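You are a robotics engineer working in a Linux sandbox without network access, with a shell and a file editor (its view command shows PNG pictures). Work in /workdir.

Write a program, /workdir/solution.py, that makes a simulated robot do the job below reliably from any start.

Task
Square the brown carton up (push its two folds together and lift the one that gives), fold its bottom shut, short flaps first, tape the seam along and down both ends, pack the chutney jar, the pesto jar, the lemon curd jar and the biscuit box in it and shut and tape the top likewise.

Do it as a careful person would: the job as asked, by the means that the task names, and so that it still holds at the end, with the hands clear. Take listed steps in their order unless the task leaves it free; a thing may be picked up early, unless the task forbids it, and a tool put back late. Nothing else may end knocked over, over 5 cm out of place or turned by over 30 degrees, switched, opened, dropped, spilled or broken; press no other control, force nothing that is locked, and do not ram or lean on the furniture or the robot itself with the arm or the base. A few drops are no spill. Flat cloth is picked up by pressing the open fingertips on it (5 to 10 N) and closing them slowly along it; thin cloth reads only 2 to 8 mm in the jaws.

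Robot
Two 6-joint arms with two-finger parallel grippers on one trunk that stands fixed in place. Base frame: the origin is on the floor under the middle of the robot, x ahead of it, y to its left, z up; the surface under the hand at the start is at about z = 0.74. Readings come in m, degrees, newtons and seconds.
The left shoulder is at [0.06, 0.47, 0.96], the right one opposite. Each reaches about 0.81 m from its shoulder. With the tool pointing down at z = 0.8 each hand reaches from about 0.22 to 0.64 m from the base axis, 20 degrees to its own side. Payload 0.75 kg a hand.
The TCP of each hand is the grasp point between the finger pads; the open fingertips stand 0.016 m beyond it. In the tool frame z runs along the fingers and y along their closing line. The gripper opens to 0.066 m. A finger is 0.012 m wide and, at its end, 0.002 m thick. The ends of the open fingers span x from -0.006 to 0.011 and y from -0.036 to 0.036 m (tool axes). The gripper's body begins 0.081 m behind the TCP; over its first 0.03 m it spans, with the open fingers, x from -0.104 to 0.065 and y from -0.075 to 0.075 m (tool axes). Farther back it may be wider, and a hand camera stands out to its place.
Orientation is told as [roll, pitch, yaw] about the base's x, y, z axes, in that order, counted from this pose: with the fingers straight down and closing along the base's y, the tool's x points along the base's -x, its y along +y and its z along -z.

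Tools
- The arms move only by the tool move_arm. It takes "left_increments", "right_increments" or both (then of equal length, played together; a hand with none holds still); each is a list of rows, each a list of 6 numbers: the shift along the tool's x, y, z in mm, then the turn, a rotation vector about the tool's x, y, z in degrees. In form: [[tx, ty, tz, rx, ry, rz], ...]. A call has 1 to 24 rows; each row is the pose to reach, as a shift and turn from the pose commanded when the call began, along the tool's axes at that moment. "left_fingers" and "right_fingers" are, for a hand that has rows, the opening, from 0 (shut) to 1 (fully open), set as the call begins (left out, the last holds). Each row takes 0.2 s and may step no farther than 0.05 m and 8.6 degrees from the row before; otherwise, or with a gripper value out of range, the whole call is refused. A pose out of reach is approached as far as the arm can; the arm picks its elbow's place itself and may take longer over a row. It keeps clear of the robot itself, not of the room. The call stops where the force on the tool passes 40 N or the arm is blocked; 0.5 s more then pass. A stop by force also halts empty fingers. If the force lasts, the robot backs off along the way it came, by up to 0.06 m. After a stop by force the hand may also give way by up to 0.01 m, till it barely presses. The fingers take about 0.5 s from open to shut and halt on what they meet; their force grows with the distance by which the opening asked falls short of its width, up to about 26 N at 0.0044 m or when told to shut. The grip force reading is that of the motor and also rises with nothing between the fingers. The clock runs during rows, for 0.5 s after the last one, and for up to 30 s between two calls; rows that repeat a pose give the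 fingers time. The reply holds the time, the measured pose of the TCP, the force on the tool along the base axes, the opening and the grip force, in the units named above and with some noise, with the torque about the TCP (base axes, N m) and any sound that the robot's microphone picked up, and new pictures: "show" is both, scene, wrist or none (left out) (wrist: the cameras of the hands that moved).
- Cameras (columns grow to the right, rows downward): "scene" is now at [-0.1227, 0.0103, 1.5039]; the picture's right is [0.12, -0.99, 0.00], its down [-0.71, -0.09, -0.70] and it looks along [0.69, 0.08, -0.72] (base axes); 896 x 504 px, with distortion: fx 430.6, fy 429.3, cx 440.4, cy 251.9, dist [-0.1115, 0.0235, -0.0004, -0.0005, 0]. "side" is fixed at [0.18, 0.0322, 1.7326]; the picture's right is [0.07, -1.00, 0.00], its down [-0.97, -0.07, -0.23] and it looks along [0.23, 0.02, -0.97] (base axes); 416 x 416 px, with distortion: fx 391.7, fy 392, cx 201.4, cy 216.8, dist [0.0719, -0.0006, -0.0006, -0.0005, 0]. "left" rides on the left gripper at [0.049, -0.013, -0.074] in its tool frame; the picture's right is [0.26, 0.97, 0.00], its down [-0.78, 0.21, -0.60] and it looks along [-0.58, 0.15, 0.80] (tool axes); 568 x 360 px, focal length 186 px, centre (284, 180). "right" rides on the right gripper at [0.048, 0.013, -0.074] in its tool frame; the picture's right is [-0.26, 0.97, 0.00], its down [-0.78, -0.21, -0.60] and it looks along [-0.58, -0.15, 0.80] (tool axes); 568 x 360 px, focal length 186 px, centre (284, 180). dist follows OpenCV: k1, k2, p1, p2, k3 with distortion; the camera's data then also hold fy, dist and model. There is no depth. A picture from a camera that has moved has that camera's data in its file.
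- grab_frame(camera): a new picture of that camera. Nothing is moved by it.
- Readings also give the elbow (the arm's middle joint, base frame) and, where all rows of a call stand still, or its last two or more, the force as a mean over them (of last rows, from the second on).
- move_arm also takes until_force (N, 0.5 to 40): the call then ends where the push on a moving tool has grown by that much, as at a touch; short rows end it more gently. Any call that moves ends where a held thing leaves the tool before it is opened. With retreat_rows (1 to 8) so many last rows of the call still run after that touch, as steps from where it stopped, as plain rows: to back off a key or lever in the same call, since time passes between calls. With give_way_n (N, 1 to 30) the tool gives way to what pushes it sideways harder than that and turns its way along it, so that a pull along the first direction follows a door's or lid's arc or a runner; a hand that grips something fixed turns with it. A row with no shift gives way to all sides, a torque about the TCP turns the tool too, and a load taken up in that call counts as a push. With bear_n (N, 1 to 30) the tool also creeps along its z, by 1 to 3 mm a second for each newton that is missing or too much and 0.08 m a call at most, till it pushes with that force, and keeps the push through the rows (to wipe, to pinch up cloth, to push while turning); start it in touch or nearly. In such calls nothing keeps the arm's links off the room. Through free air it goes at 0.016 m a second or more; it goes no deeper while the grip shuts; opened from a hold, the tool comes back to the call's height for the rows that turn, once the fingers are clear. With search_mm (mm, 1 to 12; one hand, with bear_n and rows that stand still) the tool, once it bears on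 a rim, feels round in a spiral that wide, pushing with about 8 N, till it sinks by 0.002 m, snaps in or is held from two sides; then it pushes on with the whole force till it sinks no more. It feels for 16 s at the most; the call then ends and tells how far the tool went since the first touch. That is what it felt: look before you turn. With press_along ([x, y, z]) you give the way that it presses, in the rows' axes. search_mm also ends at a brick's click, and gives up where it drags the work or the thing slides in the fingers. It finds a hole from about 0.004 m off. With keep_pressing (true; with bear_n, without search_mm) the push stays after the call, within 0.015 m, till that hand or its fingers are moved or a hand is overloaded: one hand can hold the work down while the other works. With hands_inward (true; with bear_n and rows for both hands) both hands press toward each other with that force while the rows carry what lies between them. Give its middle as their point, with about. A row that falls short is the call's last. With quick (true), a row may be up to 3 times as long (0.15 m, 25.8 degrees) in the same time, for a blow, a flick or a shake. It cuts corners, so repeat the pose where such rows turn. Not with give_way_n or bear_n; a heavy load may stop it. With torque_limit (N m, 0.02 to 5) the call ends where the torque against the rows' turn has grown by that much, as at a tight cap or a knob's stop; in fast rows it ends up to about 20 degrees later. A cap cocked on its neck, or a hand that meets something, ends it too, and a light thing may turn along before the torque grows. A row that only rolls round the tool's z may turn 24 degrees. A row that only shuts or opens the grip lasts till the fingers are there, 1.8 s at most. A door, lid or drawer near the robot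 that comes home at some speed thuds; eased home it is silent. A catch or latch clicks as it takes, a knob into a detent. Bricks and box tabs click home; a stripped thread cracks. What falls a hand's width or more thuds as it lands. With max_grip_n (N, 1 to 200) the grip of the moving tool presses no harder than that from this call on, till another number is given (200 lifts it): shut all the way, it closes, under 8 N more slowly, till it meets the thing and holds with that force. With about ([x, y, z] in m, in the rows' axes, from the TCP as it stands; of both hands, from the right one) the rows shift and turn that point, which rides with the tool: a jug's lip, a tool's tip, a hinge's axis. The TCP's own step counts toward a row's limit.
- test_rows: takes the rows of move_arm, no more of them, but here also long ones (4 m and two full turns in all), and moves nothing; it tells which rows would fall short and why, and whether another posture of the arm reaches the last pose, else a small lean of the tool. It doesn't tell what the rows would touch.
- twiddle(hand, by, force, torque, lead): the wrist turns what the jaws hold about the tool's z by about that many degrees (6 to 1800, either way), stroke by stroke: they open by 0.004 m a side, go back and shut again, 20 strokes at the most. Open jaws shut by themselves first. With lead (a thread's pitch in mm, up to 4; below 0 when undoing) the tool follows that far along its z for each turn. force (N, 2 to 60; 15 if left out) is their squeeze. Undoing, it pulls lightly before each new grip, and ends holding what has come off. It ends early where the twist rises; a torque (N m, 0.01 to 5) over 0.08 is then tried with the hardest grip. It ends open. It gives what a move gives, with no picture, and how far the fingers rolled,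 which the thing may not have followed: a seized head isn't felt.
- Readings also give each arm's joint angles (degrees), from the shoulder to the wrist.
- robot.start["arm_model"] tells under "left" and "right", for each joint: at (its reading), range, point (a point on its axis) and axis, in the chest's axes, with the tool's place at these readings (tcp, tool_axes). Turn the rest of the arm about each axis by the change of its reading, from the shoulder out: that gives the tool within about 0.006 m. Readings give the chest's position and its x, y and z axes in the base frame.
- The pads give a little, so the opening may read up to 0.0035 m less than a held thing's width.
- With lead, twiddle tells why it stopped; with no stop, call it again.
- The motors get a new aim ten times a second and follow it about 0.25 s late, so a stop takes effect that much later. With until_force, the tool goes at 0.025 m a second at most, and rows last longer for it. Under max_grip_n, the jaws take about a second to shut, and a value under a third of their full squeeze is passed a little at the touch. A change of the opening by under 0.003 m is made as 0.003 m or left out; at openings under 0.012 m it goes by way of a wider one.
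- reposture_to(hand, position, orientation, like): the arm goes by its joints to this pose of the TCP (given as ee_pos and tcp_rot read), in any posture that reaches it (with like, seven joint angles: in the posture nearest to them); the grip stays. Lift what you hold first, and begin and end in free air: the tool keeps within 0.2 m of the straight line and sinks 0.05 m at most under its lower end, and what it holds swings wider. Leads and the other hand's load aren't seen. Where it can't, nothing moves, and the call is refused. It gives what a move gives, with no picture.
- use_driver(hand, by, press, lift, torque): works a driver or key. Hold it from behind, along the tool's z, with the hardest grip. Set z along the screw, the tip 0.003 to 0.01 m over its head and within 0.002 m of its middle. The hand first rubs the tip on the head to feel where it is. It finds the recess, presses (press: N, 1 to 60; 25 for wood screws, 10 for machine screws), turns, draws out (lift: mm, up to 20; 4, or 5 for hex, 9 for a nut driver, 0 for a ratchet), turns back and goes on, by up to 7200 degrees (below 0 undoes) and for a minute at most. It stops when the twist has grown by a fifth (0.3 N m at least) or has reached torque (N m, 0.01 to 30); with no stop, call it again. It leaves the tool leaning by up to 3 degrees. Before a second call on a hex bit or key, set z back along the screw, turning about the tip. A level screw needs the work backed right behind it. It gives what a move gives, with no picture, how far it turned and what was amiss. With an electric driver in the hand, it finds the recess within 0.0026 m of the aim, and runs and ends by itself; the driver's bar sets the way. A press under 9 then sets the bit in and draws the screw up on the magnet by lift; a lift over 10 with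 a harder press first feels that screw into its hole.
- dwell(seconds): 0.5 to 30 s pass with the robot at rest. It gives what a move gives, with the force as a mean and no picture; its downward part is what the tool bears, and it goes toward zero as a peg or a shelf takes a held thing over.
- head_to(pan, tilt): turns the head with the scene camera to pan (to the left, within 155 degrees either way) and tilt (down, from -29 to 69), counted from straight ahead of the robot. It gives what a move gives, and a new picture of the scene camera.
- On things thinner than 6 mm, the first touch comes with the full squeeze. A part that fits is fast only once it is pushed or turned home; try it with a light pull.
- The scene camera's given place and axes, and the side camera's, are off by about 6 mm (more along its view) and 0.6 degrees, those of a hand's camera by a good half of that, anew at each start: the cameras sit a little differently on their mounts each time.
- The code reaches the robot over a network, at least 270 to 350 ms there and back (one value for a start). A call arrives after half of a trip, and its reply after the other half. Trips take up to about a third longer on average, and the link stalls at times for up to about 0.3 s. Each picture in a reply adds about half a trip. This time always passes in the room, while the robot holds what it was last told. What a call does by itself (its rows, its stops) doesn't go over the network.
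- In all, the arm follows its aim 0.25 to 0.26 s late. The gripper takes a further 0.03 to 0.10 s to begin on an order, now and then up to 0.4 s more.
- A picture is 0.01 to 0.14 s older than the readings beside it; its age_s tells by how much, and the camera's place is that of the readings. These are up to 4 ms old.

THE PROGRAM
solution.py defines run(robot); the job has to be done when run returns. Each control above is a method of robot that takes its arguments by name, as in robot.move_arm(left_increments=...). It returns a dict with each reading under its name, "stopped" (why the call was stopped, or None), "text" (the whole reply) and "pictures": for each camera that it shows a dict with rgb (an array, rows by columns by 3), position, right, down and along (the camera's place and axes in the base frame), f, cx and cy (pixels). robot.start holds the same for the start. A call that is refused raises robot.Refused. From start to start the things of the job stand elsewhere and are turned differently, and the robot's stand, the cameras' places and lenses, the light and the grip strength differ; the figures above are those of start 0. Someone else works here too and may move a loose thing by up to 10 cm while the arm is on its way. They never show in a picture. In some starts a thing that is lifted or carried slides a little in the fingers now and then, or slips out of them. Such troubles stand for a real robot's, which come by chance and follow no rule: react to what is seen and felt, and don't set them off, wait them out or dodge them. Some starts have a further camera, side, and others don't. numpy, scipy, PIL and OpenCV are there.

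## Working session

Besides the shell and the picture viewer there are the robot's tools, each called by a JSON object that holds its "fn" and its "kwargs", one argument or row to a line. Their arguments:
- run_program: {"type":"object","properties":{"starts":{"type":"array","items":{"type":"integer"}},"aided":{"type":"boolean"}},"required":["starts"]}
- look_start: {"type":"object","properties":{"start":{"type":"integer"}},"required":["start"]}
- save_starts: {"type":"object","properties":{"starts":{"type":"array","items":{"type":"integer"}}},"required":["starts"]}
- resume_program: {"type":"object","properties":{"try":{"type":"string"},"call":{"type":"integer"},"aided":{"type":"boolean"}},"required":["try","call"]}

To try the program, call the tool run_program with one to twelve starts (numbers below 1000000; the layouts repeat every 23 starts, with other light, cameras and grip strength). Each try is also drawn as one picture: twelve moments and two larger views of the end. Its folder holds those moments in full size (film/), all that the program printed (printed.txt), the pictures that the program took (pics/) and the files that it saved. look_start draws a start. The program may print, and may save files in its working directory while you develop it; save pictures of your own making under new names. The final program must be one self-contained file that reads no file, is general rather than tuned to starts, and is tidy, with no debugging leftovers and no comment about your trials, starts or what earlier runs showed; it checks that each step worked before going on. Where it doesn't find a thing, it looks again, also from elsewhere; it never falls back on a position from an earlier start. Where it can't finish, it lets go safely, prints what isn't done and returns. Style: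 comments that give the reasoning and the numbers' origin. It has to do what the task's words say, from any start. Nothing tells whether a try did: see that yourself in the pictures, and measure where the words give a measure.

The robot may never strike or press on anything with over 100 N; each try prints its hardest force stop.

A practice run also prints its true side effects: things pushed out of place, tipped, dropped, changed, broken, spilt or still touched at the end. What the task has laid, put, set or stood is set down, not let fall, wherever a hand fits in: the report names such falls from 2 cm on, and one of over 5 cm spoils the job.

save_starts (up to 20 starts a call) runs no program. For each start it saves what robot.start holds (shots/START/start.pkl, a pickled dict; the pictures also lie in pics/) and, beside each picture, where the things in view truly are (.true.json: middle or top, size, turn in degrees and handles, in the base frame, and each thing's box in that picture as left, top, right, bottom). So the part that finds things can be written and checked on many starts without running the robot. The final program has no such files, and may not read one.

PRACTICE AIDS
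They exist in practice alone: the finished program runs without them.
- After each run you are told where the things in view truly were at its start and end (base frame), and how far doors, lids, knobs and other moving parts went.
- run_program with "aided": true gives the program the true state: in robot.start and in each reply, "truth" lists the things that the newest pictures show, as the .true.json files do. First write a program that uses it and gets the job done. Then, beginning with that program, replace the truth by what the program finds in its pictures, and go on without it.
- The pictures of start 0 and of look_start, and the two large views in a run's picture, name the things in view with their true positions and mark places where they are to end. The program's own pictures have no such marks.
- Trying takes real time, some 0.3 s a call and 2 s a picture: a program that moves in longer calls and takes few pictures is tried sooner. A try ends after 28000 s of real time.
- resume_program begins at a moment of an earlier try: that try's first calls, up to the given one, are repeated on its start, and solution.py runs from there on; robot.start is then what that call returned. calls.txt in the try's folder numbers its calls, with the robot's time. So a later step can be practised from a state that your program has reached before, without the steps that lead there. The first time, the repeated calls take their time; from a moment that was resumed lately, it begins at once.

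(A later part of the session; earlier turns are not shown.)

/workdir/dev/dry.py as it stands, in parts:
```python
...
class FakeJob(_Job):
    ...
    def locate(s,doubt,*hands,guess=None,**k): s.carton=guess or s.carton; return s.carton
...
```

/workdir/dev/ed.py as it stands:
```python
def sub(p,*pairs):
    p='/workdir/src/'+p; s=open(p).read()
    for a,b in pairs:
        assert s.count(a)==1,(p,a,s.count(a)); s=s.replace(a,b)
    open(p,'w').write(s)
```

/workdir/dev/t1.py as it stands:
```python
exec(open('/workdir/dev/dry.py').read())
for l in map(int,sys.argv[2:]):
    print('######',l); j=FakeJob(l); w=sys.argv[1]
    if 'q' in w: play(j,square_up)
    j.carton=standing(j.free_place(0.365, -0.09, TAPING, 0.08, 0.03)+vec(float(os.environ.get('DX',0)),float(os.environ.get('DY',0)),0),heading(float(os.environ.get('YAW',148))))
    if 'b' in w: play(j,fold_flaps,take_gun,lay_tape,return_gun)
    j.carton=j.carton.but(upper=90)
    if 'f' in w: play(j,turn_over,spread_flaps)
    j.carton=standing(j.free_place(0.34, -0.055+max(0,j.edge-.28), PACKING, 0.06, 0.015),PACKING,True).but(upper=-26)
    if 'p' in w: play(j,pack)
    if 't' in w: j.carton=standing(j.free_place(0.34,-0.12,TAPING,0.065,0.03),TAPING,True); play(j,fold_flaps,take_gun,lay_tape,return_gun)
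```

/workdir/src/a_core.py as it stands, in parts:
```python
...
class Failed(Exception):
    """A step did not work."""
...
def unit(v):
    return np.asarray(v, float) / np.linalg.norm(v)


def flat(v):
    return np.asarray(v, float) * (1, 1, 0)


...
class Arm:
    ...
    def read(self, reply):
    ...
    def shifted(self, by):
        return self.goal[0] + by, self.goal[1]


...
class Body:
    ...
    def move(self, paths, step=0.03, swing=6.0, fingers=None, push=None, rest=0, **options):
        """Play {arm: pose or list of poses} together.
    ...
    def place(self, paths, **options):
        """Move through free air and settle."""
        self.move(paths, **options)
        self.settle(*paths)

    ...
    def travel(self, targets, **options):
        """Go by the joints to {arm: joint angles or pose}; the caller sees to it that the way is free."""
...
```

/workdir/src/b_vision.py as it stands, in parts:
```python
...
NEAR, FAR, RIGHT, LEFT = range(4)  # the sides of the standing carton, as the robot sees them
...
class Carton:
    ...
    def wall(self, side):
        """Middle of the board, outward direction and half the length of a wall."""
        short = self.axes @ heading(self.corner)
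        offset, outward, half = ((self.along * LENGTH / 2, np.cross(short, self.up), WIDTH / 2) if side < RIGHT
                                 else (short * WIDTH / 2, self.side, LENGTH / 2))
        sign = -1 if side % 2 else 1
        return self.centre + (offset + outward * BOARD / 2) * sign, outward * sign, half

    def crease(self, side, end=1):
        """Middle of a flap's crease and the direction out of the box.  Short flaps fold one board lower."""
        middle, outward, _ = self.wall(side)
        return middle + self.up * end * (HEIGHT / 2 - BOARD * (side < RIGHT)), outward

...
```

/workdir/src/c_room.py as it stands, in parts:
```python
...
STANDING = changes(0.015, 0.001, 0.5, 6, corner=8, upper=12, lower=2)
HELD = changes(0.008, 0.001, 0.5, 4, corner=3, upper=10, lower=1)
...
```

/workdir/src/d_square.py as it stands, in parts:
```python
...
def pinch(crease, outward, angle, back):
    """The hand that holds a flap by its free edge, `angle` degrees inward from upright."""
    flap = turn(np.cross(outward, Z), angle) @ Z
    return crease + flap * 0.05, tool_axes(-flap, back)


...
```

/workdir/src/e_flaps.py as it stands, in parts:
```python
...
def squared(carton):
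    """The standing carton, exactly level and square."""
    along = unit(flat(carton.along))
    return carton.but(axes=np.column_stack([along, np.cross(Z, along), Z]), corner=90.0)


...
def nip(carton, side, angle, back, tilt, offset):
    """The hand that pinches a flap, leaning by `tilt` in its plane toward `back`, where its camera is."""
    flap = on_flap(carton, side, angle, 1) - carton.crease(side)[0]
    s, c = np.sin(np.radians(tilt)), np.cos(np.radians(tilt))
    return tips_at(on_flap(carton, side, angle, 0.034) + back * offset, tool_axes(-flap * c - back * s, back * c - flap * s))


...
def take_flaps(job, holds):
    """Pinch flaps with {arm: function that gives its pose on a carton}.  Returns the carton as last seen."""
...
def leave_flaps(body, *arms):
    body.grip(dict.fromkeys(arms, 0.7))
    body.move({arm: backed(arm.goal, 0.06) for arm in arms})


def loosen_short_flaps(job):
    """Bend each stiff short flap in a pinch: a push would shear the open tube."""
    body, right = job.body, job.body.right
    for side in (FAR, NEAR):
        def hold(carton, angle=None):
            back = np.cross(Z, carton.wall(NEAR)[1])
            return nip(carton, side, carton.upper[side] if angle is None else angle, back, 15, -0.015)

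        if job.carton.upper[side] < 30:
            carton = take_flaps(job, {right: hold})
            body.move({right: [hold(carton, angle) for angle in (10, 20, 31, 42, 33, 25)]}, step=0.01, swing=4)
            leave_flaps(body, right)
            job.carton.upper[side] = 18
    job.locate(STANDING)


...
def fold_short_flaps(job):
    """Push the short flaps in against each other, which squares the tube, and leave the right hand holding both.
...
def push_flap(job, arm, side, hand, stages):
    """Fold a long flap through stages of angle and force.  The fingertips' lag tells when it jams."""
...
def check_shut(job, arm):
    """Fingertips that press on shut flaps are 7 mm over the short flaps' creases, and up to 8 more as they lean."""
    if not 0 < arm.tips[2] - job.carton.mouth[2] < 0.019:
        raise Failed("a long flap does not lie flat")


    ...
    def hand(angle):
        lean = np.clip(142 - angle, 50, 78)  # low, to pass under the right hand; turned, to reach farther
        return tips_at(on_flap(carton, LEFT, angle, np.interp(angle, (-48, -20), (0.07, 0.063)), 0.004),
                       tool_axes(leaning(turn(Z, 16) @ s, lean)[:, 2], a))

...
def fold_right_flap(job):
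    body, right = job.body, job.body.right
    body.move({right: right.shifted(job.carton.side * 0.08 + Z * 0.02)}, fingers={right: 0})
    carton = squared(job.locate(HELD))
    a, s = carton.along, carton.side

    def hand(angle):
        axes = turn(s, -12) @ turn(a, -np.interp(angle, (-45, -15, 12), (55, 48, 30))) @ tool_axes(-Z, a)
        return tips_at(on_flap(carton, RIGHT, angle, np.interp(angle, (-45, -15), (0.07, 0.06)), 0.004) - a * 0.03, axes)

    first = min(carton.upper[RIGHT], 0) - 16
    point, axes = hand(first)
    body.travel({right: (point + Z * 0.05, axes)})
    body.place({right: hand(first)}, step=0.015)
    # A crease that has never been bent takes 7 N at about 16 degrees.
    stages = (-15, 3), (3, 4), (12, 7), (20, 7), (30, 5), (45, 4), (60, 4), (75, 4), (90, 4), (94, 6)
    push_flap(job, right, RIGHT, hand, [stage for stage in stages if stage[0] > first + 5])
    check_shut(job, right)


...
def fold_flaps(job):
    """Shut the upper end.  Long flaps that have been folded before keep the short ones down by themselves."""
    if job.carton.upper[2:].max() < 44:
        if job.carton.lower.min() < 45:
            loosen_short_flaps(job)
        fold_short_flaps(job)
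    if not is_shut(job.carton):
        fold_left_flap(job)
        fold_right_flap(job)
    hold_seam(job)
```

```bash
cd /workdir && awk '/^(2[5-7][0-9]) /,/^279 /' runs/127_start122/trace.txt | head -60 | cut -c1-250; ls runs/127_start122 runs/127_start122/* | head -30; cat dev/x.py
```

```text
250 fold_left_flap:1606 l(405 -78 947) lag(-4 -2 -12) F(0 3 3) g0.0 q5 59
251 fold_left_flap:1606 l(402 -83 921) lag(-2 -0 -2) F(-8 7 5) g0.0 q5 59
252 fold_left_flap:1606 l(402 -83 919) lag(-2 0 -8) F(-8 9 11) g0.0 q5 60
253 fold_right_flap:1612 r(332 -186 1030) lag(-4 -0 2) F(6 7 2) g0.0 q5 89
255 fold_right_flap:1622 r(360 -201 1019) lag(-0 -1 2) F(7 2 2) g0.0 q5 41
256 fold_right_flap:1623 r(362 -201 970) lag(-1 -1 1) F(2 -0 3) g0.0 q5 35
257 fold_right_flap:1623 r(358 -202 970) lag(2 -0 1) F(5 4 -0) g0.0 q5 35
258 fold_right_flap:1626 r(372 -183 975) lag(1 -0 -0) F(-7 -6 -1) g0.0 q5 44
259 fold_right_flap:1626 r(377 -175 974) lag(1 -0 -1) F(-8 -7 -2) g0.0 q5 50
260 fold_right_flap:1626 r(381 -168 973) lag(1 0 -1) F(-7 -8 2) g0.0 q5 50
261 fold_right_flap:1626 r(388 -162 968) lag(-1 2 -0) F(-7 -8 1) g0.0 q5 50
262 fold_right_flap:1626 r(395 -153 957) lag(-1 4 3) F(-8 -9 1) g0.0 q5 48
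263 fold_right_flap:1626 r(403 -149 945) lag(-3 8 2) F(-9 -12 4) g0.0 q5 46
264 fold_right_flap:1626 r(408 -146 932) lag(-5 11 2) F(-6 -9 3) g0.0 q5 45
265 fold_right_flap:1626 r(409 -141 915) lag(-4 9 3) F(1 -4 7) g0.0 q5 42
266 fold_right_flap:1626 r(410 -141 915) lag(-4 9 -1) F(-1 -7 15) g0.0 q5 42
268 hold_seam:1647 l(417 -44 980) lag(-2 -2 1) F(10 -10 -0) g0.0 q5 67
269 hold_seam:1648 l(380 -28 1012) lag(-2 -2 -0) F(10 -8 1) g65.5 q5 66
270 hold_seam:1650 l(368 -14 1002) lag(1 -1 1) F(6 -10 0) g65.5 q5 48
271 hold_seam:1651 l(369 -16 971) lag(-1 -1 1) F(1 -0 3) g65.5 q5 43
272 hold_seam:1651 l(368 -16 969) lag(0 -1 3) F(3 -5 2) g65.5 q5 43
273 hold_seam:1652 l(358 -36 930) lag(2 -1 -2) F(1 -2 11) g65.5 q5 39
274 hold_seam:1653 l(357 -38 922) lag(3 1 -7) F(-5 9 15) g65.5 q5 50
275 hold_seam:1655 r(387 -180 1013) lag(-1 2 1) F(0 1 -3) g0.0 q5 57
276 hold_seam:1656 r(365 -225 1064) lag(1 1 0) F(0 1 -3) g65.8 q5 68
278 take_gun:1712 r(370 -470 1067) lag(1 0 -2) F(-2 0 -4) g65.8 q5 93
280 take_gun:1714 r(432 -506 941) lag(5 -5 -21) F(2 0 4) g65.8 q5 63
281 take_gun:1714 r(438 -511 920) lag(-0 1 -0) F(1 0 3) g65.8 q5 58
283 take_gun:1720 r(440 -513 868) lag(-7 -1 -67) F(2 1 3) g65.8 q5 49
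284 take_gun:1720 r(438 -513 816) lag(-5 -1 -16) F(1 0 4) g65.8 q5 39
285 take_gun:1720 r(433 -513 800) lag(-0 -0 0) F(3 0 2) g65.8 q5 35
286 take_gun:1721 r(431 -514 749) lag(2 1 1) F(-3 0 2) g65.8 q5 27
287 take_gun:1721 r(435 -515 749) lag(-1 1 1) F(4 -1 -1) g65.8 q5 26
288 take_gun:1722 r(434 -515 749) lag(-0 1 1) F(-3 -1 -1) g65.8 q5 26
289 take_gun:1722 r(435 -515 750) lag(-1 1 1) F(1 -1 1) g23.2 q5 26
290 take_gun:1727 r(473 -521 967) lag(-0 2 3) F(1 0 -9) g22.1 q5 69
291 take_gun:1731 r(473 -521 967) lag(-0 2 3) F(4 -1 -4) g22.1 q5 69
292 take_gun:1731 r(473 -521 967) lag(-0 2 3) F(6 -1 -3) g21.9 q5 69
296 swing_gun:1744 r(375 -194 1050) lag(-62 72 115) F(1 0 -8) g21.6 q5 83
297 swing_gun:1744 r(314 -235 1050) lag(-1 2 5) F(2 -0 -6) g21.6 q5 92
298 swing_gun:1745 r(503 -235 932) lag(1 0 3) F(-13 0 -8) g21.6 q5 92
300 lay_tape:1820 r(561 -101 870) lag(-0 -0 6) F(3 1 -2) g21.6 q5 78
      T (422 -58 862) yaw 157 c87 u(90 90 4 90) | roller(-150 -16 -43) read(-146 -13 -45) goal(-146 -15 -40) phi 112 111 110 tool(-3 3 -4) seat 49.9 -9.8
302 lay_tape:1821 r(548 -104 869) lag(-2 2 8) F(23 5 -2) g21.6 q5 79
      T (422 -58 862) yaw 157 c87 u(90 90 4 90) | roller(-139 -10 -40) read(-135 -6 -47) goal(-134 -9 -39) phi 112 112 111 tool(-6 1 -6) seat 50.2 -10.2
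304 lay_tape:1821 r(547 -102 876) lag(0 1 1) F(2 -0 -8) g21.6 q5 80
      T (422 -58 862) yaw 157 c87 u(90 90 4 90) | roller(-136 -9 -34) read(-133 -7 -40) goal(-134 -9 -39) phi 112 111 111 tool(-6 1 -3) seat 49.5 -10.0
306 lay_tape:1824 r(547 -101 874) lag(-1 1 2) F(22 5 -2) g21.6 q5 79
      T (422 -58 862) yaw 157 c87 u(90 90 4 90) | roller(-135 -12 -34) read(-133 -8 -41) goal(-132 -9 -39) phi 113 111 111 tool(-7 -1 -5) seat 50.2 -9.6
308 lay_tape:1826 r(521 -97 874) lag(1 -4 4) F(16 2 -6) g21.9 q5 81
      T (422 -58 862) yaw 157 c87 u(90 90 4 90) | roller(-116 -4 -38) read(-107 -2 -41) goal(-112 -0 -38) phi 112 113 113 tool(-6 7 -3) seat 49.6 -12.1
310 lay_tape:1824 r(549 -100 883) lag(-1 2 -3) F(-0 -1 -3) g21.9 q5 79
      T (422 -58 862) yaw 157 c87 u(90 90 4 90) | roller(-143 -13 -29) read(-134 -9 -32) goal(-132 -9 -35) phi 110 111 111 tool(-5 7 -4) seat 50.0 -11.9
312 lay_tape:1826 r(517 -95 879) lag(4 -7 4) F(17 1 -4) g22.3 q5 82
      T (422 -58 862) yaw 157 c87 u(90 90 4 90) | roller(-117 -6 -37) read(-103 -2 -37) goal(-112 -0 -34) phi 110 114 113 tool(-4 14 -3) seat 50.0 -14.3
314 lay_tape:1824 r(550 -100 882) lag(-1 2 4) F(22 5 -1) g21.9 q5 78
      T (422 -58 862) yaw 157 c87 u(90 90 4 90) | roller(-144 -11 -32) read(-135 -10 -34) goal(-133 -12 -30) phi 110 111 111 tool(-5 7 -2) seat 49.4 -11.7
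316 lay_tape:1826 r(516 -93 883) lag(6 -6 5) F(20 2 -3) g22.3 q5 81
      T (422 -58 862) yaw 157 c87 u(90 90 4 90) | roller(-115 -6 -34) read(-101 -3 -33) goal(-113 -3 -29) phi 110 113 112 tool(-3 14 -2) seat 49.6 -14.1
318 lay_tape:1824 r(551 -100 892) lag(-2 4 2) F(-16 -5 -8) g21.9 q5 79
runs/127_start122/calls.txt
runs/127_start122/film.png
runs/127_start122/fits.pkl
runs/127_start122/hist.pkl
runs/127_start122/log.txt
runs/127_start122/printed.txt
runs/127_start122/solution.py
runs/127_start122/trace.txt

runs/127_start122:
calls.txt
film
film.png
fits.pkl
hist.pkl
log.txt
pics
printed.txt
solution.py
trace.txt

runs/127_start122/film:
00_0s.png
01_1384s.png
02_1846s.png
03_1980s.png
04_2005s.png
05_2018s.png
06_2050s.png
07_2064s.png
WATCH=()
def marked(name):
    f=globals()[name]
    def g(job,*a):
        job.mark(name+"'"*sum(t.rstrip("'")==name for t in job.hist)); return f(job,*a)
    g.__name__=name; globals()[name]=g; return f,g
_m=dict(marked(n) for n in 'get_ready square_up lift_tube fold_flaps fold_short_flaps fold_left_flap take_gun lay_tape check_tape turn_over spread_flaps pack let_go'.split())
STAGES=tuple((_m.get(s,s),n) for s,n in STAGES)
def print(*a):
    e=sys.exc_info()[1]
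    log('**',JOB.body.n,*a,*(['%s:%d'%(f.name,f.lineno) for f in traceback.extract_tb(e.__traceback__)[1:] if f.name!='g'] if e else [])); builtins.print(*a)
def run(robot,resume=None):
    """resume=(run, mark, index of the stage, steps to finish that stage with)"""
    global JOB; JOB=job=Job(robot); first=0
    try:
        if resume:
            job.restore(*resume[:2]); first=resume[2]
            if len(resume)>3:
                try:
                    for s in resume[3]: s(job)
                    first+=1
                except Failed as e: print(e); let_go(job); look_again(job,STAGES[first][0])
        for stage,name in STAGES[first:LAST]:
            if not see_through(job,stage,name): print('NOT DONE',name); break
        else: print('ALL DONE')
    except Exception as e: print('CRASH',repr(e))
    job.mark('end'); job.peek('end')
    if QUIET: job.body.call('head_to',pan=150,tilt=-25)
LAST=None; QUIET=True
```

```bash
cd /workdir && sed -n 60,201p src/c_room.py; cat src/z_run.py; grep -n "^STANDING\|^HELD\|^HANGING\|^TAPED\|^LYING\|^FLAT\|^LENGTH\|^TAPING" src/*.py
```

```text
    if not found or arm.span(pose) > REACH:
        return -1.0
    wrist = pose[0] - pose[1][:, 2] * HAND - arm.shoulder
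    points = pose[0] + np.vstack([GRIPPER, FINGERS]) @ pose[1].T
    margins = [room(found[0]) * 0.003, (found[0][4] - 15) * 0.003, np.hypot(*wrist[:2]) - 0.12,
               np.maximum(points[:, 0] - 0.2, points[:, 2] - 0.82).min(), distance(points, obstacles)]
    if carton:
        middles, axes, halves = carton.boards()
        margins.append((abs(np.einsum("bij,nbj->nbi", axes, points[:, None] - middles)) - halves).max(2).min())
    return min(margins)


# How far the carton's freedoms are in doubt when it is looked for, in each of its states.
FLAT = changes(0.02, 0.003, 0.3, 5)
LYING = changes(0.02, 0.001, 0.5, 6, corner=12, upper=2, lower=2)
HANGING = changes(0.012, 0.005, 3, 3, corner=12, upper=3, lower=2)
STANDING = changes(0.015, 0.001, 0.5, 6, corner=8, upper=12, lower=2)
HELD = changes(0.008, 0.001, 0.5, 4, corner=3, upper=10, lower=1)
TAPED = changes(0.015, 0.001, 0.5, 6, corner=1, upper=2, lower=2)
WIDE = 20, 14, 10, 7, 5, 4, 3  # how many pixels off an edge is sought, round by round, after a rough guess


class Job:
    """The robot, and what it has seen."""

    def __init__(self, robot):
        self.body = Body(robot)
        self.eyes = Eyes(self.body)
        self.carton = self.edge = self.tray = self.gun = None
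        self.gun_home = None  # where the tape gun lay, till it is put back
        self.aloft = ()  # the arms that hold the carton off the table
        self.carried = None  # the thing to pack that is in the left hand
        self.packed = []
        self.passes = 0  # with the tape gun, over the seam that is in work

    def views(self, arm, spot):
        """Pictures to seek a thing in: the scene camera's, then a hand's from above round `spot`."""
        yield self.eyes.look()
        for swing in (0, -25, 25):
            out = turn(Z, swing) @ unit(flat(spot - arm.shoulder))
            self.body.travel({arm: tips_at(flat(spot) - out * 0.14 + Z * 0.97, leaning(out, 5))}, fingers={arm: 1})
            yield self.eyes.look(arm.name)

    def seek(self, name, finder, arm, spot):
        for view in self.views(arm, spot):
            found = finder(view)
            if found is not None:
                return found
        raise Failed(f"the {name} is nowhere to be seen")

    def survey(self):
        """Look over the table with the arms aside."""
        self.body.travel(dict.fromkeys(self.body.arms, ASIDE))
        self.edge = find_table_edge(self.eyes.look())
        self.tray = self.seek("tray", find_tray, self.body.left, vec(0.5, 0.2, 0))
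        self.seek_gun()

    def seek_gun(self):
        found = self.seek("tape gun", lambda view: find_gun(view, GUN_SIDE, 0.4), self.body.right, GUN_SIDE)
        self.gun = found._replace(side=1)  # only a look from above tells otherwise

    def obstacles(self):
        """The tray, the row of things down its middle, and the tape gun."""
        return np.vstack([posts(self.tray, 0.002, TABLE + 0.013), gun_posts(*self.gun),
                          posts(midline(self.tray, 0.14, 12), 0.03, TRAY_FLOOR + JAR[1])])

    def locate(self, doubt, *hands, guess=None):
        """Find the carton near where it should be; failing that, farther off, and then with all cameras."""
        guess = guess or self.carton
        views = [self.eyes.look(camera) for camera in ("scene", *(arm.name for arm in hands))]
        carton, shares = self.eyes.fit(guess, doubt, views)
        for more in ((), [arm for arm in self.body.arms if arm.offsets.any() and arm not in hands]):
            if shares[0] < 0.75:
                views += [self.eyes.look(arm.name) for arm in more]
                other, others = self.eyes.fit(views[0].search(guess, 110, 50), doubt, views, WIDE)
                if others[0] > shares[0]:
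                    carton, shares = other, others
        if shares[0] < 0.5:
            raise Failed("the carton does not look as it should")
        self.carton = carton
        return carton

    def relocate(self, *options):
        """After a mishap: of several (guess, doubt) as to how the carton is now, take what fits the picture best."""
        view = self.eyes.look()
        carton, shares = max((self.eyes.fit(start, doubt, [view], WIDE) for guess, doubt in options
                              for start in (guess, view.search(guess, 110, 50))), key=lambda fit: fit[1][0])
        if shares[0] < 0.6:
            raise Failed("the carton does not look as it should")
        self.carton = carton
        return carton

    def free_place(self, x, y, along, overhang, gap):
        """The place for the standing carton nearest to (x, y) that has its middle `overhang` behind the
        table's edge and keeps `gap` from the tray.
        """
        place = vec(max(x, self.edge + overhang), y, TABLE)
        corners = np.array([along * i * 0.104 + np.cross(Z, along) * j * 0.079 for i, j in ((1, 1), (1, -1), (-1, -1), (-1, 1))])
        while distance(rim(place + corners), self.obstacles()) < gap and place[1] > -0.14:
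            place -= Y * 0.005
        return place


# The seam's direction.  For taping, the right hand has to reach round both ends with the gun; for packing,
# the left hand has to reach down into the far corners.
TAPING, PACKING = heading(148), heading(160)

# Postures that look at the flat carton and between them move every joint widely: of some hundred such
# postures, the seven that leave the least doubt in the fingertips' place (0.8 mm).
VIEWPOINTS = {
    "left": ((43, 35, 85, 78, 55, -55), (43, 48, 42, 31, 88, -96), (81, 37, 70, -63, 69, -135), (79, 29, 96, -74, 55, -92),
             (77, 41, 60, -40, 76, 23), (76, 45, 44, -21, 86, 88), (32, 53, 51, 73, 81, 111)),
    "right": ((6, 34, 70, 53, 98, 117), (72, 47, 47, -28, 105, 54), (79, 19, 110, -68, 81, 14), (84, 34, 86, -56, 89, -108),
              (79, 37, 75, -54, 102, -144), (21, 36, 55, 28, 92, -160), (18, 22, 100, 55, 65, -20))}


def calibrate(job):
    """Use the flat carton as a target to find the joints' offsets and how the three cameras are mounted.

    As read, the fingertips are up to 15 mm and 6 degrees off; afterwards they agree with the pictures to 1 or 2 mm.
    """
    body, eyes = job.body, job.eyes
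    for _ in range(3):
        job.locate(FLAT)
        views = [eyes.look()]
        for arm in body.arms:
            for q in VIEWPOINTS[arm.name]:
                body.travel({arm: vec(*q)}, fingers={arm: 1}, rest=2)
                views.append(eyes.look(arm.name))
            body.travel({arm: PARKED})
        views.append(eyes.look())
        before = dict(eyes.errors)
        carton, shares = eyes.fit(lying(job.carton.wall(LEFT)[0], job.carton.along), changes(0.02, 0.0005, 0.1, 3), views,
                                  (36, 30, 20, 12, 8, 5, 4, 3, 3), learn=True)
        if min(shares[0], shares[-1]) > 0.7 and np.median(shares) > 0.7:
            job.carton = carton
            for arm in body.arms:
                arm.offsets = eyes.errors[arm.name][6:]
                body.reposture(arm, ASIDE)
            return
        eyes.errors = before  # the carton was moved meanwhile
    raise Failed("the cameras do not agree about the carton")


# ----------------------------------------------------------------------------
# The job.
# ----------------------------------------------------------------------------
def let_go(job):
    """Set down whatever is held, and bring the hands clear."""
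    body = job.body
    left, right = body.arms
    for arm in body.arms:
        arm.take_stock()
        arm.lost = True  # an overloaded arm gives way without saying so
    if job.aloft:
        arms, job.aloft = job.aloft, ()
        body.feel(dict.fromkeys(arms, -Z), 0.12, lag=0.005)
    if job.carried:
        put_back(job)
    gun = job.gun_home and holds_gun(right)
    if gun:
        side = job.carton.side
        body.move({right: [right.shifted(Z * 0.05 + side * 0.05), right.shifted(Z * 0.09 + side * 0.18)]}, step=0.012)
    else:
        right.nose, right.load = Z * TIP, (0.0, Z)
    free = [left] if gun else body.arms
    body.move({}, fingers={arm: 0.5 if holds_card(arm) else min(arm.gap / 0.066, 1) for arm in free}, rest=3)
    low = [arm for arm in free if arm.tips[2] < 1.0]
    if low:
        body.move({arm: [backed(arm.goal, 0.03), (flat(backed(arm.goal, 0.05)[0]) + Z * 1.02, arm.goal[1])] for arm in low},
                  step=0.015)
    for arm in free:
        body.travel({arm: PARKED})
    if gun:
        return_gun(job)


def look_again(job, stage):
    """Find out what a mishap has made of the carton."""
    carton = job.carton
    if stage is square_up:
        upright = standing(carton.centre, unit(flat(carton.along)))
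        job.relocate(*((lying(*flat_frame(carton), corner), LYING) for corner in (2, 28)),
                     *((upright.but(corner=corner), STANDING) for corner in (30, 60, 85)))
    elif stage is turn_over:
        job.relocate((carton, TAPED))
    elif stage is not get_ready:
        # Seen edge on, a long flap hardly shows: only those angles are tried that it can have sprung back to.
        sprung = np.minimum(carton.upper[2:], carton.upper[2:] * 0.55)
        options = carton.upper, (50, 50, *sprung), (85, 85, *sprung), (*carton.upper[:2], -22, -22), -22
        job.relocate(*((carton.but(upper=upper), STANDING) for upper in options))


STAGES = ((get_ready, "finding the things"), (square_up, "squaring the carton up"),
          (seal, "shutting and taping the bottom"), (turn_over, "turning the carton upright"),
          (spread_flaps, "spreading the top flaps"), (pack, "packing"), (seal, "shutting and taping the top"))
TRIES = 6


def see_through(job, stage, name):
    """Do a stage, beginning it anew after a mishap.  Tells whether it is done."""
    mishaps = Failed, job.body.robot.Refused
    for attempt in range(TRIES):
        try:
            if attempt:
                look_again(job, stage)
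            stage(job)
            return True
        except mishaps as mishap:
            print(f"While {name}: {mishap}.")
        for _ in range(TRIES):
            with contextlib.suppress(*mishaps):
                let_go(job)
                break
    return False


def run(robot):
    job = Job(robot)
    for index, (stage, name) in enumerate(STAGES):
        if not see_through(job, stage, name):
            print("Not done: " + ", ".join(name for _, name in STAGES[index:]) + ".")
            return
    print("The carton is packed, shut and taped.")
src/b_vision.py:7:LENGTH, WIDTH, HEIGHT, FLAP, BOARD = 0.2, 0.15, 0.101, 0.074, 0.0035
src/c_room.py:73:FLAT = changes(0.02, 0.003, 0.3, 5)
src/c_room.py:74:LYING = changes(0.02, 0.001, 0.5, 6, corner=12, upper=2, lower=2)
src/c_room.py:75:HANGING = changes(0.012, 0.005, 3, 3, corner=12, upper=3, lower=2)
src/c_room.py:76:STANDING = changes(0.015, 0.001, 0.5, 6, corner=8, upper=12, lower=2)
src/c_room.py:77:HELD = changes(0.008, 0.001, 0.5, 4, corner=3, upper=10, lower=1)
src/c_room.py:78:TAPED = changes(0.015, 0.001, 0.5, 6, corner=1, upper=2, lower=2)
src/c_room.py:165:TAPING, PACKING = heading(148), heading(160)
```

```bash
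cd /workdir && cp -r src old/src_130 && python3 - <<'E'
exec(open('/workdir/dev/ed.py').read())
sub('e_flaps.py',('''def loosen_short_flaps(job):
    """Bend each stiff short flap in a pinch: a push would shear the open tube."""
    body, right = job.body, job.body.right
    for side in (FAR, NEAR):
        def hold(carton, angle=None):
            back = np.cross(Z, carton.wall(NEAR)[1])
            return nip(carton, side, carton.upper[side] if angle is None else angle, back, 15, -0.015)

        if job.carton.upper[side] < 30:
            carton = take_flaps(job, {right: hold})
            body.move({right: [hold(carton, angle) for angle in (10, 20, 31, 42, 33, 25)]}, step=0.01, swing=4)
            leave_flaps(body, right)
            job.carton.upper[side] = 18
    job.locate(STANDING)
''','''def loosen(job, side):
    """Bend a bottom flap in a pinch: a short one in, the right one out, away from the left hand.

    A crease that has never been bent takes 7 N, and such a push would shear the open tube or slide it away.
    """
    body, right = job.body, job.body.right

    def hold(carton, angle=None):
        lean = (carton.along, -12, -0.02) if side == RIGHT else (np.cross(Z, carton.wall(NEAR)[1]), 15, -0.015)
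        return nip(carton, side, carton.upper[side] if angle is None else angle, *lean)

    if job.carton.lower.min() < 45 and job.carton.upper[side] < 30:
        carton = take_flaps(job, {right: hold})
        angles = (-10, -20, -31, -42, -28, -15) if side == RIGHT else (10, 20, 31, 42, 33, 25)
        body.move({right: [hold(carton, angle) for angle in angles]}, step=0.01, swing=4)
        leave_flaps(body, right)
        job.carton.upper[side] = angles[-1] * 0.7
'''),
('''    body.move({right: right.shifted(job.carton.side * 0.08 + Z * 0.02)}, fingers={right: 0})
    carton = squared(job.locate(HELD))
''','''    body.move({right: right.shifted(job.carton.side * 0.08 + Z * 0.02)})
    loosen(job, RIGHT)
    carton = squared(job.locate(HELD))
'''),
('''    body.travel({right: (point + Z * 0.05, axes)})
    body.place({right: hand(first)}, step=0.015)
    # A crease that has never been bent takes 7 N at about 16 degrees.
    stages = (-15, 3), (3, 4), (12, 7), (20, 7), (30, 5), (45, 4), (60, 4), (75, 4), (90, 4), (94, 6)
    push_flap(job, right, RIGHT, hand, [stage for stage in stages if stage[0] > first + 5])
    check_shut(job, right)
''','''    body.travel({right: (point + Z * 0.05, axes)}, fingers={right: 0})
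    body.place({right: hand(first)}, step=0.015)
    push_flap(job, right, RIGHT, hand, [(angle, 4) for angle in range(-15, 46, 15) if angle > first + 5])
    if (carton.centre - job.locate(HELD).centre) @ s > 0.015:
        job.carton.upper[RIGHT] = 0
        raise Failed("the right flap jams, and the carton slides")
    push_flap(job, right, RIGHT, hand, ((60, 4), (75, 4), (90, 4), (94, 6)))
    check_shut(job, right)
'''),
('''        if job.carton.lower.min() < 45:
            loosen_short_flaps(job)
        fold_short_flaps(job)
''','''        for side in (FAR, NEAR):
            loosen(job, side)
        fold_short_flaps(job)
'''))
sub('d_square.py',('''    for _ in range(3):
        along = unit(flat(job.carton.along))
        point, axes = pinch(job.carton.crease(LEFT)[0] - along * 0.04, np.cross(along, Z), 0, along)
        # Wider open, the inner finger would land on the short flap next to this one.
''','''    for aside in (0.003, 0.009, -0.002):
        # Wider open or farther in, the inner finger would land on the short flap, which is 28 mm away.
        along = unit(flat(job.carton.along))
        outward = np.cross(along, Z)
        point, axes = pinch(job.carton.crease(LEFT)[0] - along * 0.04 + outward * aside, outward, 0, along)
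'''))
E
grep -n "loosen_short" -r src dev/*.py | head; cat dev/w.py; cat dev/u8.py; cat mk.sh; for l in 0 3 7 16; do python3 dev/t1.py b $l 2>&1 | tail -3 | cut -c1-200; done
```

```text
WATCH=('lay_tape',)
_run=run
def once(job): recover_gun(job); gun_log(job,'recovered')
def run(robot): _run(robot,resume=('128_start52','rec0',1,[once]))
#!/bin/bash
cd /workdir; cat src/*.py dev/hooks.py "$@" > solution.py; python3 -m py_compile solution.py
== take_gun done t 171
== lay_tape done t 277
== return_gun done t 309
== take_gun done t 170
== lay_tape done t 278
== return_gun done t 313
return_gun:75 r   -5   24  120   -3   28 -169 (441 -508 752) room 4 q5 28 step 2 rad 0.35 sp 447 m0.66 
return_gun:78 r   -5    5  112   -1   55 -171 (441 -508 902) room 4 q5 33 step 6 rad 0.35 sp 386 m0.62 
== return_gun done t 307
== take_gun done t 171
== lay_tape done t 278
== return_gun done t 312
```

```bash
cd /workdir && python3 - <<'E'
exec(open('/workdir/dev/ed.py').read())
sub('e_flaps.py',('''        job.carton.upper[side] = angles[-1] * 0.7
''','''        job.carton.upper[side] = angles[-1] * 0.7
        job.locate(STANDING)
'''))
E
cat > dev/u9.py <<'E'
WATCH=('fold_right_flap','loosen','lay_tape','bend_square')
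LAST=3
E
sed -i 's/fold_left_flap take_gun/fold_left_flap fold_right_flap take_gun/' dev/x.py
./mk.sh dev/x.py dev/u9.py; sed -n 1,80p dev/hooks.py | cut -c1-200; python3 dev/t1.py b 7 2>&1 | grep -i "loosen\|take_flaps\|leave" | tail -12| cut -c1-200
```

```text
# ======================= development hooks =======================
import builtins,pickle,os,glob,sys,traceback,time as _time
np.set_printoptions(precision=4, suppress=True, linewidth=200)
_log=open('log.txt','a') if os.path.exists('.link') else None
def log(*a):
    builtins.print(*a,file=_log,flush=True) if _log else builtins.print(*a)
A=vec
def ii(v,k=1): return '('+' '.join('%.0f'%(x*k) for x in v)+')'
def true_carton(T,top=False):
    g=lambda n:T.get('brown carton '+n)
    c=T['brown carton']; new=c.get('at',0)
    fresh=lambda n:g(n) is not None and g(n).get('at',0)>=new-3
    w=[n for n in('left wall','back wall','right wall') if fresh(n)] or ['left wall']
    up=unit(A(*g(w[0])['axis'])); corner=g(w[0])['now']; corner=180-corner if w[0]=='back wall' else corner
    for n,sg in(('back bottom',1),('front top',1),('back top',-1),('front bottom',-1)):
        if fresh(n+' flap'): a=A(*g(n+' flap')['axis'])*sg; break
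    else: a=heading(c['yaw'])
    a=unit(a-(a@up)*up); ax=np.column_stack([a,np.cross(up,a),up])
    ang=lambda e:[(g(n+' '+e+' flap') or {}).get('now',0) for n in('right','left','back','front')]
    C=Carton(np.zeros(3),ax,corner,ang('bottom'),ang('top')); C.centre=A(*c['centre'])-C.wall(LEFT)[0]
    if top or (top is None and up[2]<-.5):
        C=Carton(C.centre,ax*(-1,1,-1),180-corner,C.lower[[1,0,2,3]],C.upper[[1,0,2,3]])
    return C
def cstr(C): return '%s yaw %.0f tilt %.0f c%.0f u%s'%(ii(C.centre,1000),bearing(C.along),np.degrees(np.arccos(min(1,abs(C.up[2])))),C.corner,ii(C.upper))+(' l'+ii(C.lower) if np.abs(C.lower).max()>4 
_Body=Body
class Body(_Body):
    def __init__(s,robot):
        _Body.__init__(s,robot); s.n=0; s.T={}; s.time=0; s.note(robot.start)
    def note(s,r):
        for t in r.get('truth') or []: s.T[t['name']]=dict(t,at=s.n)
        s.time=r.get('time_s',s.time)
        if r.get('stopped'): log('STOPPED',s.n,r['stopped'][:110],where())
        ex=[l for l in r['text'].split('\n') if l and not l.startswith(('left_','right_','chest','head pan','time_s','taken','left joints allow','right joints allow','stops so far','stopped in'))]
        if ex: log('  [%d]'%s.n,' | '.join(ex)[:200])
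    def call(s,name,**k):
        r=_Body.call(s,name,**k); s.n+=1; s.note(r)
        if name=='move_arm': _trace.write('%d %s %s\n'%(s.n,where(),' '.join('%s%s lag%s F%s g%.1f q5 %.0f'%(a.name[0],ii(a.pose[0]+a.pose[1]@a.nose,1000),ii(a.lag,1000),ii(a.force),a.gap*1000,a.joint
        if name=='move_arm' and s.T and where().split(':')[0] in WATCH:
            w=where(); s.call('grab_frame',camera='scene'); o='      T '+cstr(true_carton(s.T,None)).replace('tilt 0 ','').split(' l(')[0] if 'brown carton' in s.T else ''
            if s.right.nose[0]>.05: o+=gun_truth(s)
            _trace.write(o+'\n')
        return r
WATCH=()
def gun_truth(b):
    t=b.T.get('red tape gun'); R=b.right
    if not t or t['at']<b.n-1 or not t.get('handles'): return ' gun?'
    c=A(*t['centre']); h=A(*t['handles'][0]); Gm=R.pose[1]@GUN_AXES
    d0=Gm@unit(A(.093,.018,0)); d=unit(c-h); ax=np.cross(d0,d); Gt=turn(ax,np.degrees(np.arcsin(np.linalg.norm(ax))))@Gm
    r=c+Gt@A(.141,-.0505,0); C=true_carton(b.T,None); F=squared(C).axes; top=C.centre+Z*(HEIGHT/2+BOARD/2)
    r0=R.pose[0]+R.pose[1]@ROLLER; rg=R.goal[0]+R.goal[1]@ROLLER; phi=lambda G:np.degrees(np.arctan2(-G[2,0],-G[:,0]@F[:,0]))
    if not hasattr(b,'shift'): b.shift=b.job.carton.centre-C.centre
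    r0=r0-b.shift; rg=rg-b.shift; dt=R.pose[1].T@d
    return ' | roller%s read%s goal%s phi %.0f %.0f %.0f tool%s seat %.1f %.1f'%(ii((r-top)@F,1000),ii((r0-top)@F,1000),ii((rg-top)@F,1000),phi(Gt),phi(Gm),phi(R.goal[1]@GUN_AXES),ii((r-r0)@R.pose[1]@
_trace=open('trace.txt' if _log else os.devnull,'a')
def where():
    f=sys._getframe(2)
    while f and f.f_code.co_name in('call','send','move','place','settle','grip','travel','feel','note','locate','look','fit','reposture','peek','roll','bend','push_short_flaps','push_flap'): f=f.f_ba
    return '%s:%d'%(f.f_code.co_name,f.f_lineno) if f else ''
_Eyes=Eyes
class Eyes(_Eyes):
    def look(s,camera='scene'):
        v=_Eyes.look(s,camera); v.n=s.body.n; return v
    def fit(s,carton,doubt,views,*a,**k):
        before=pickle.dumps((carton.__dict__,doubt,[(v.n,v.camera,v.joints) for v in views],s.errors,a,k))
        r=_Eyes.fit(s,carton,doubt,views,*a,**k); s.shares=r[1]; s.fits=getattr(s,'fits',0)+1
        with open('fits.pkl' if _log else os.devnull,'ab') as f: pickle.dump((s.body.n,before,s.body.T),f)
        return r
_Job=Job
class Job(_Job):
    def __init__(s,robot):
        _Job.__init__(s,robot); s.hist={}; s.body.job=s
    def locate(s,*a,**k):
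        s.eyes.fits=0
        try: C=_Job.locate(s,*a,**k)
        except Failed: s.compare(None); raise
        s.body.__dict__.pop('shift',0); s.compare(C); return C
    def compare(s,C):
        b=s.body; o='#%d %s sh%s%s'%(b.n,where(),ii(s.eyes.shares,100),' x%d'%s.eyes.fits if s.eyes.fits>1 else '')
        if 'brown carton' in b.T:
loosen:77 r   50   22   85  -26   57   -0 (458 -124 943) room 45 q5 56 step 6 rad 0.45 sp 513 m0.82  box 0.000
loosen:77 r   49   22   85   29   64  -16 (310 -31 943) room 44 q5 62 step 4 rad 0.45 sp 490 m0.80  box 0.005
```

```bash
cd /workdir && cat dev/t1.py | head -70 | cut -c1-220
```

```text
exec(open('/workdir/dev/dry.py').read())
for l in map(int,sys.argv[2:]):
    print('######',l); j=FakeJob(l); w=sys.argv[1]
    if 'q' in w: play(j,square_up)
    j.carton=standing(j.free_place(0.365, -0.09, TAPING, 0.08, 0.03)+vec(float(os.environ.get('DX',0)),float(os.environ.get('DY',0)),0),heading(float(os.environ.get('YAW',148))))
    if 'b' in w: play(j,fold_flaps,take_gun,lay_tape,return_gun)
    j.carton=j.carton.but(upper=90)
    if 'f' in w: play(j,turn_over,spread_flaps)
    j.carton=standing(j.free_place(0.34, -0.055+max(0,j.edge-.28), PACKING, 0.06, 0.015),PACKING,True).but(upper=-26)
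    if 'p' in w: play(j,pack)
    if 't' in w: j.carton=standing(j.free_place(0.34,-0.12,TAPING,0.065,0.03),TAPING,True); play(j,fold_flaps,take_gun,lay_tape,return_gun)
```

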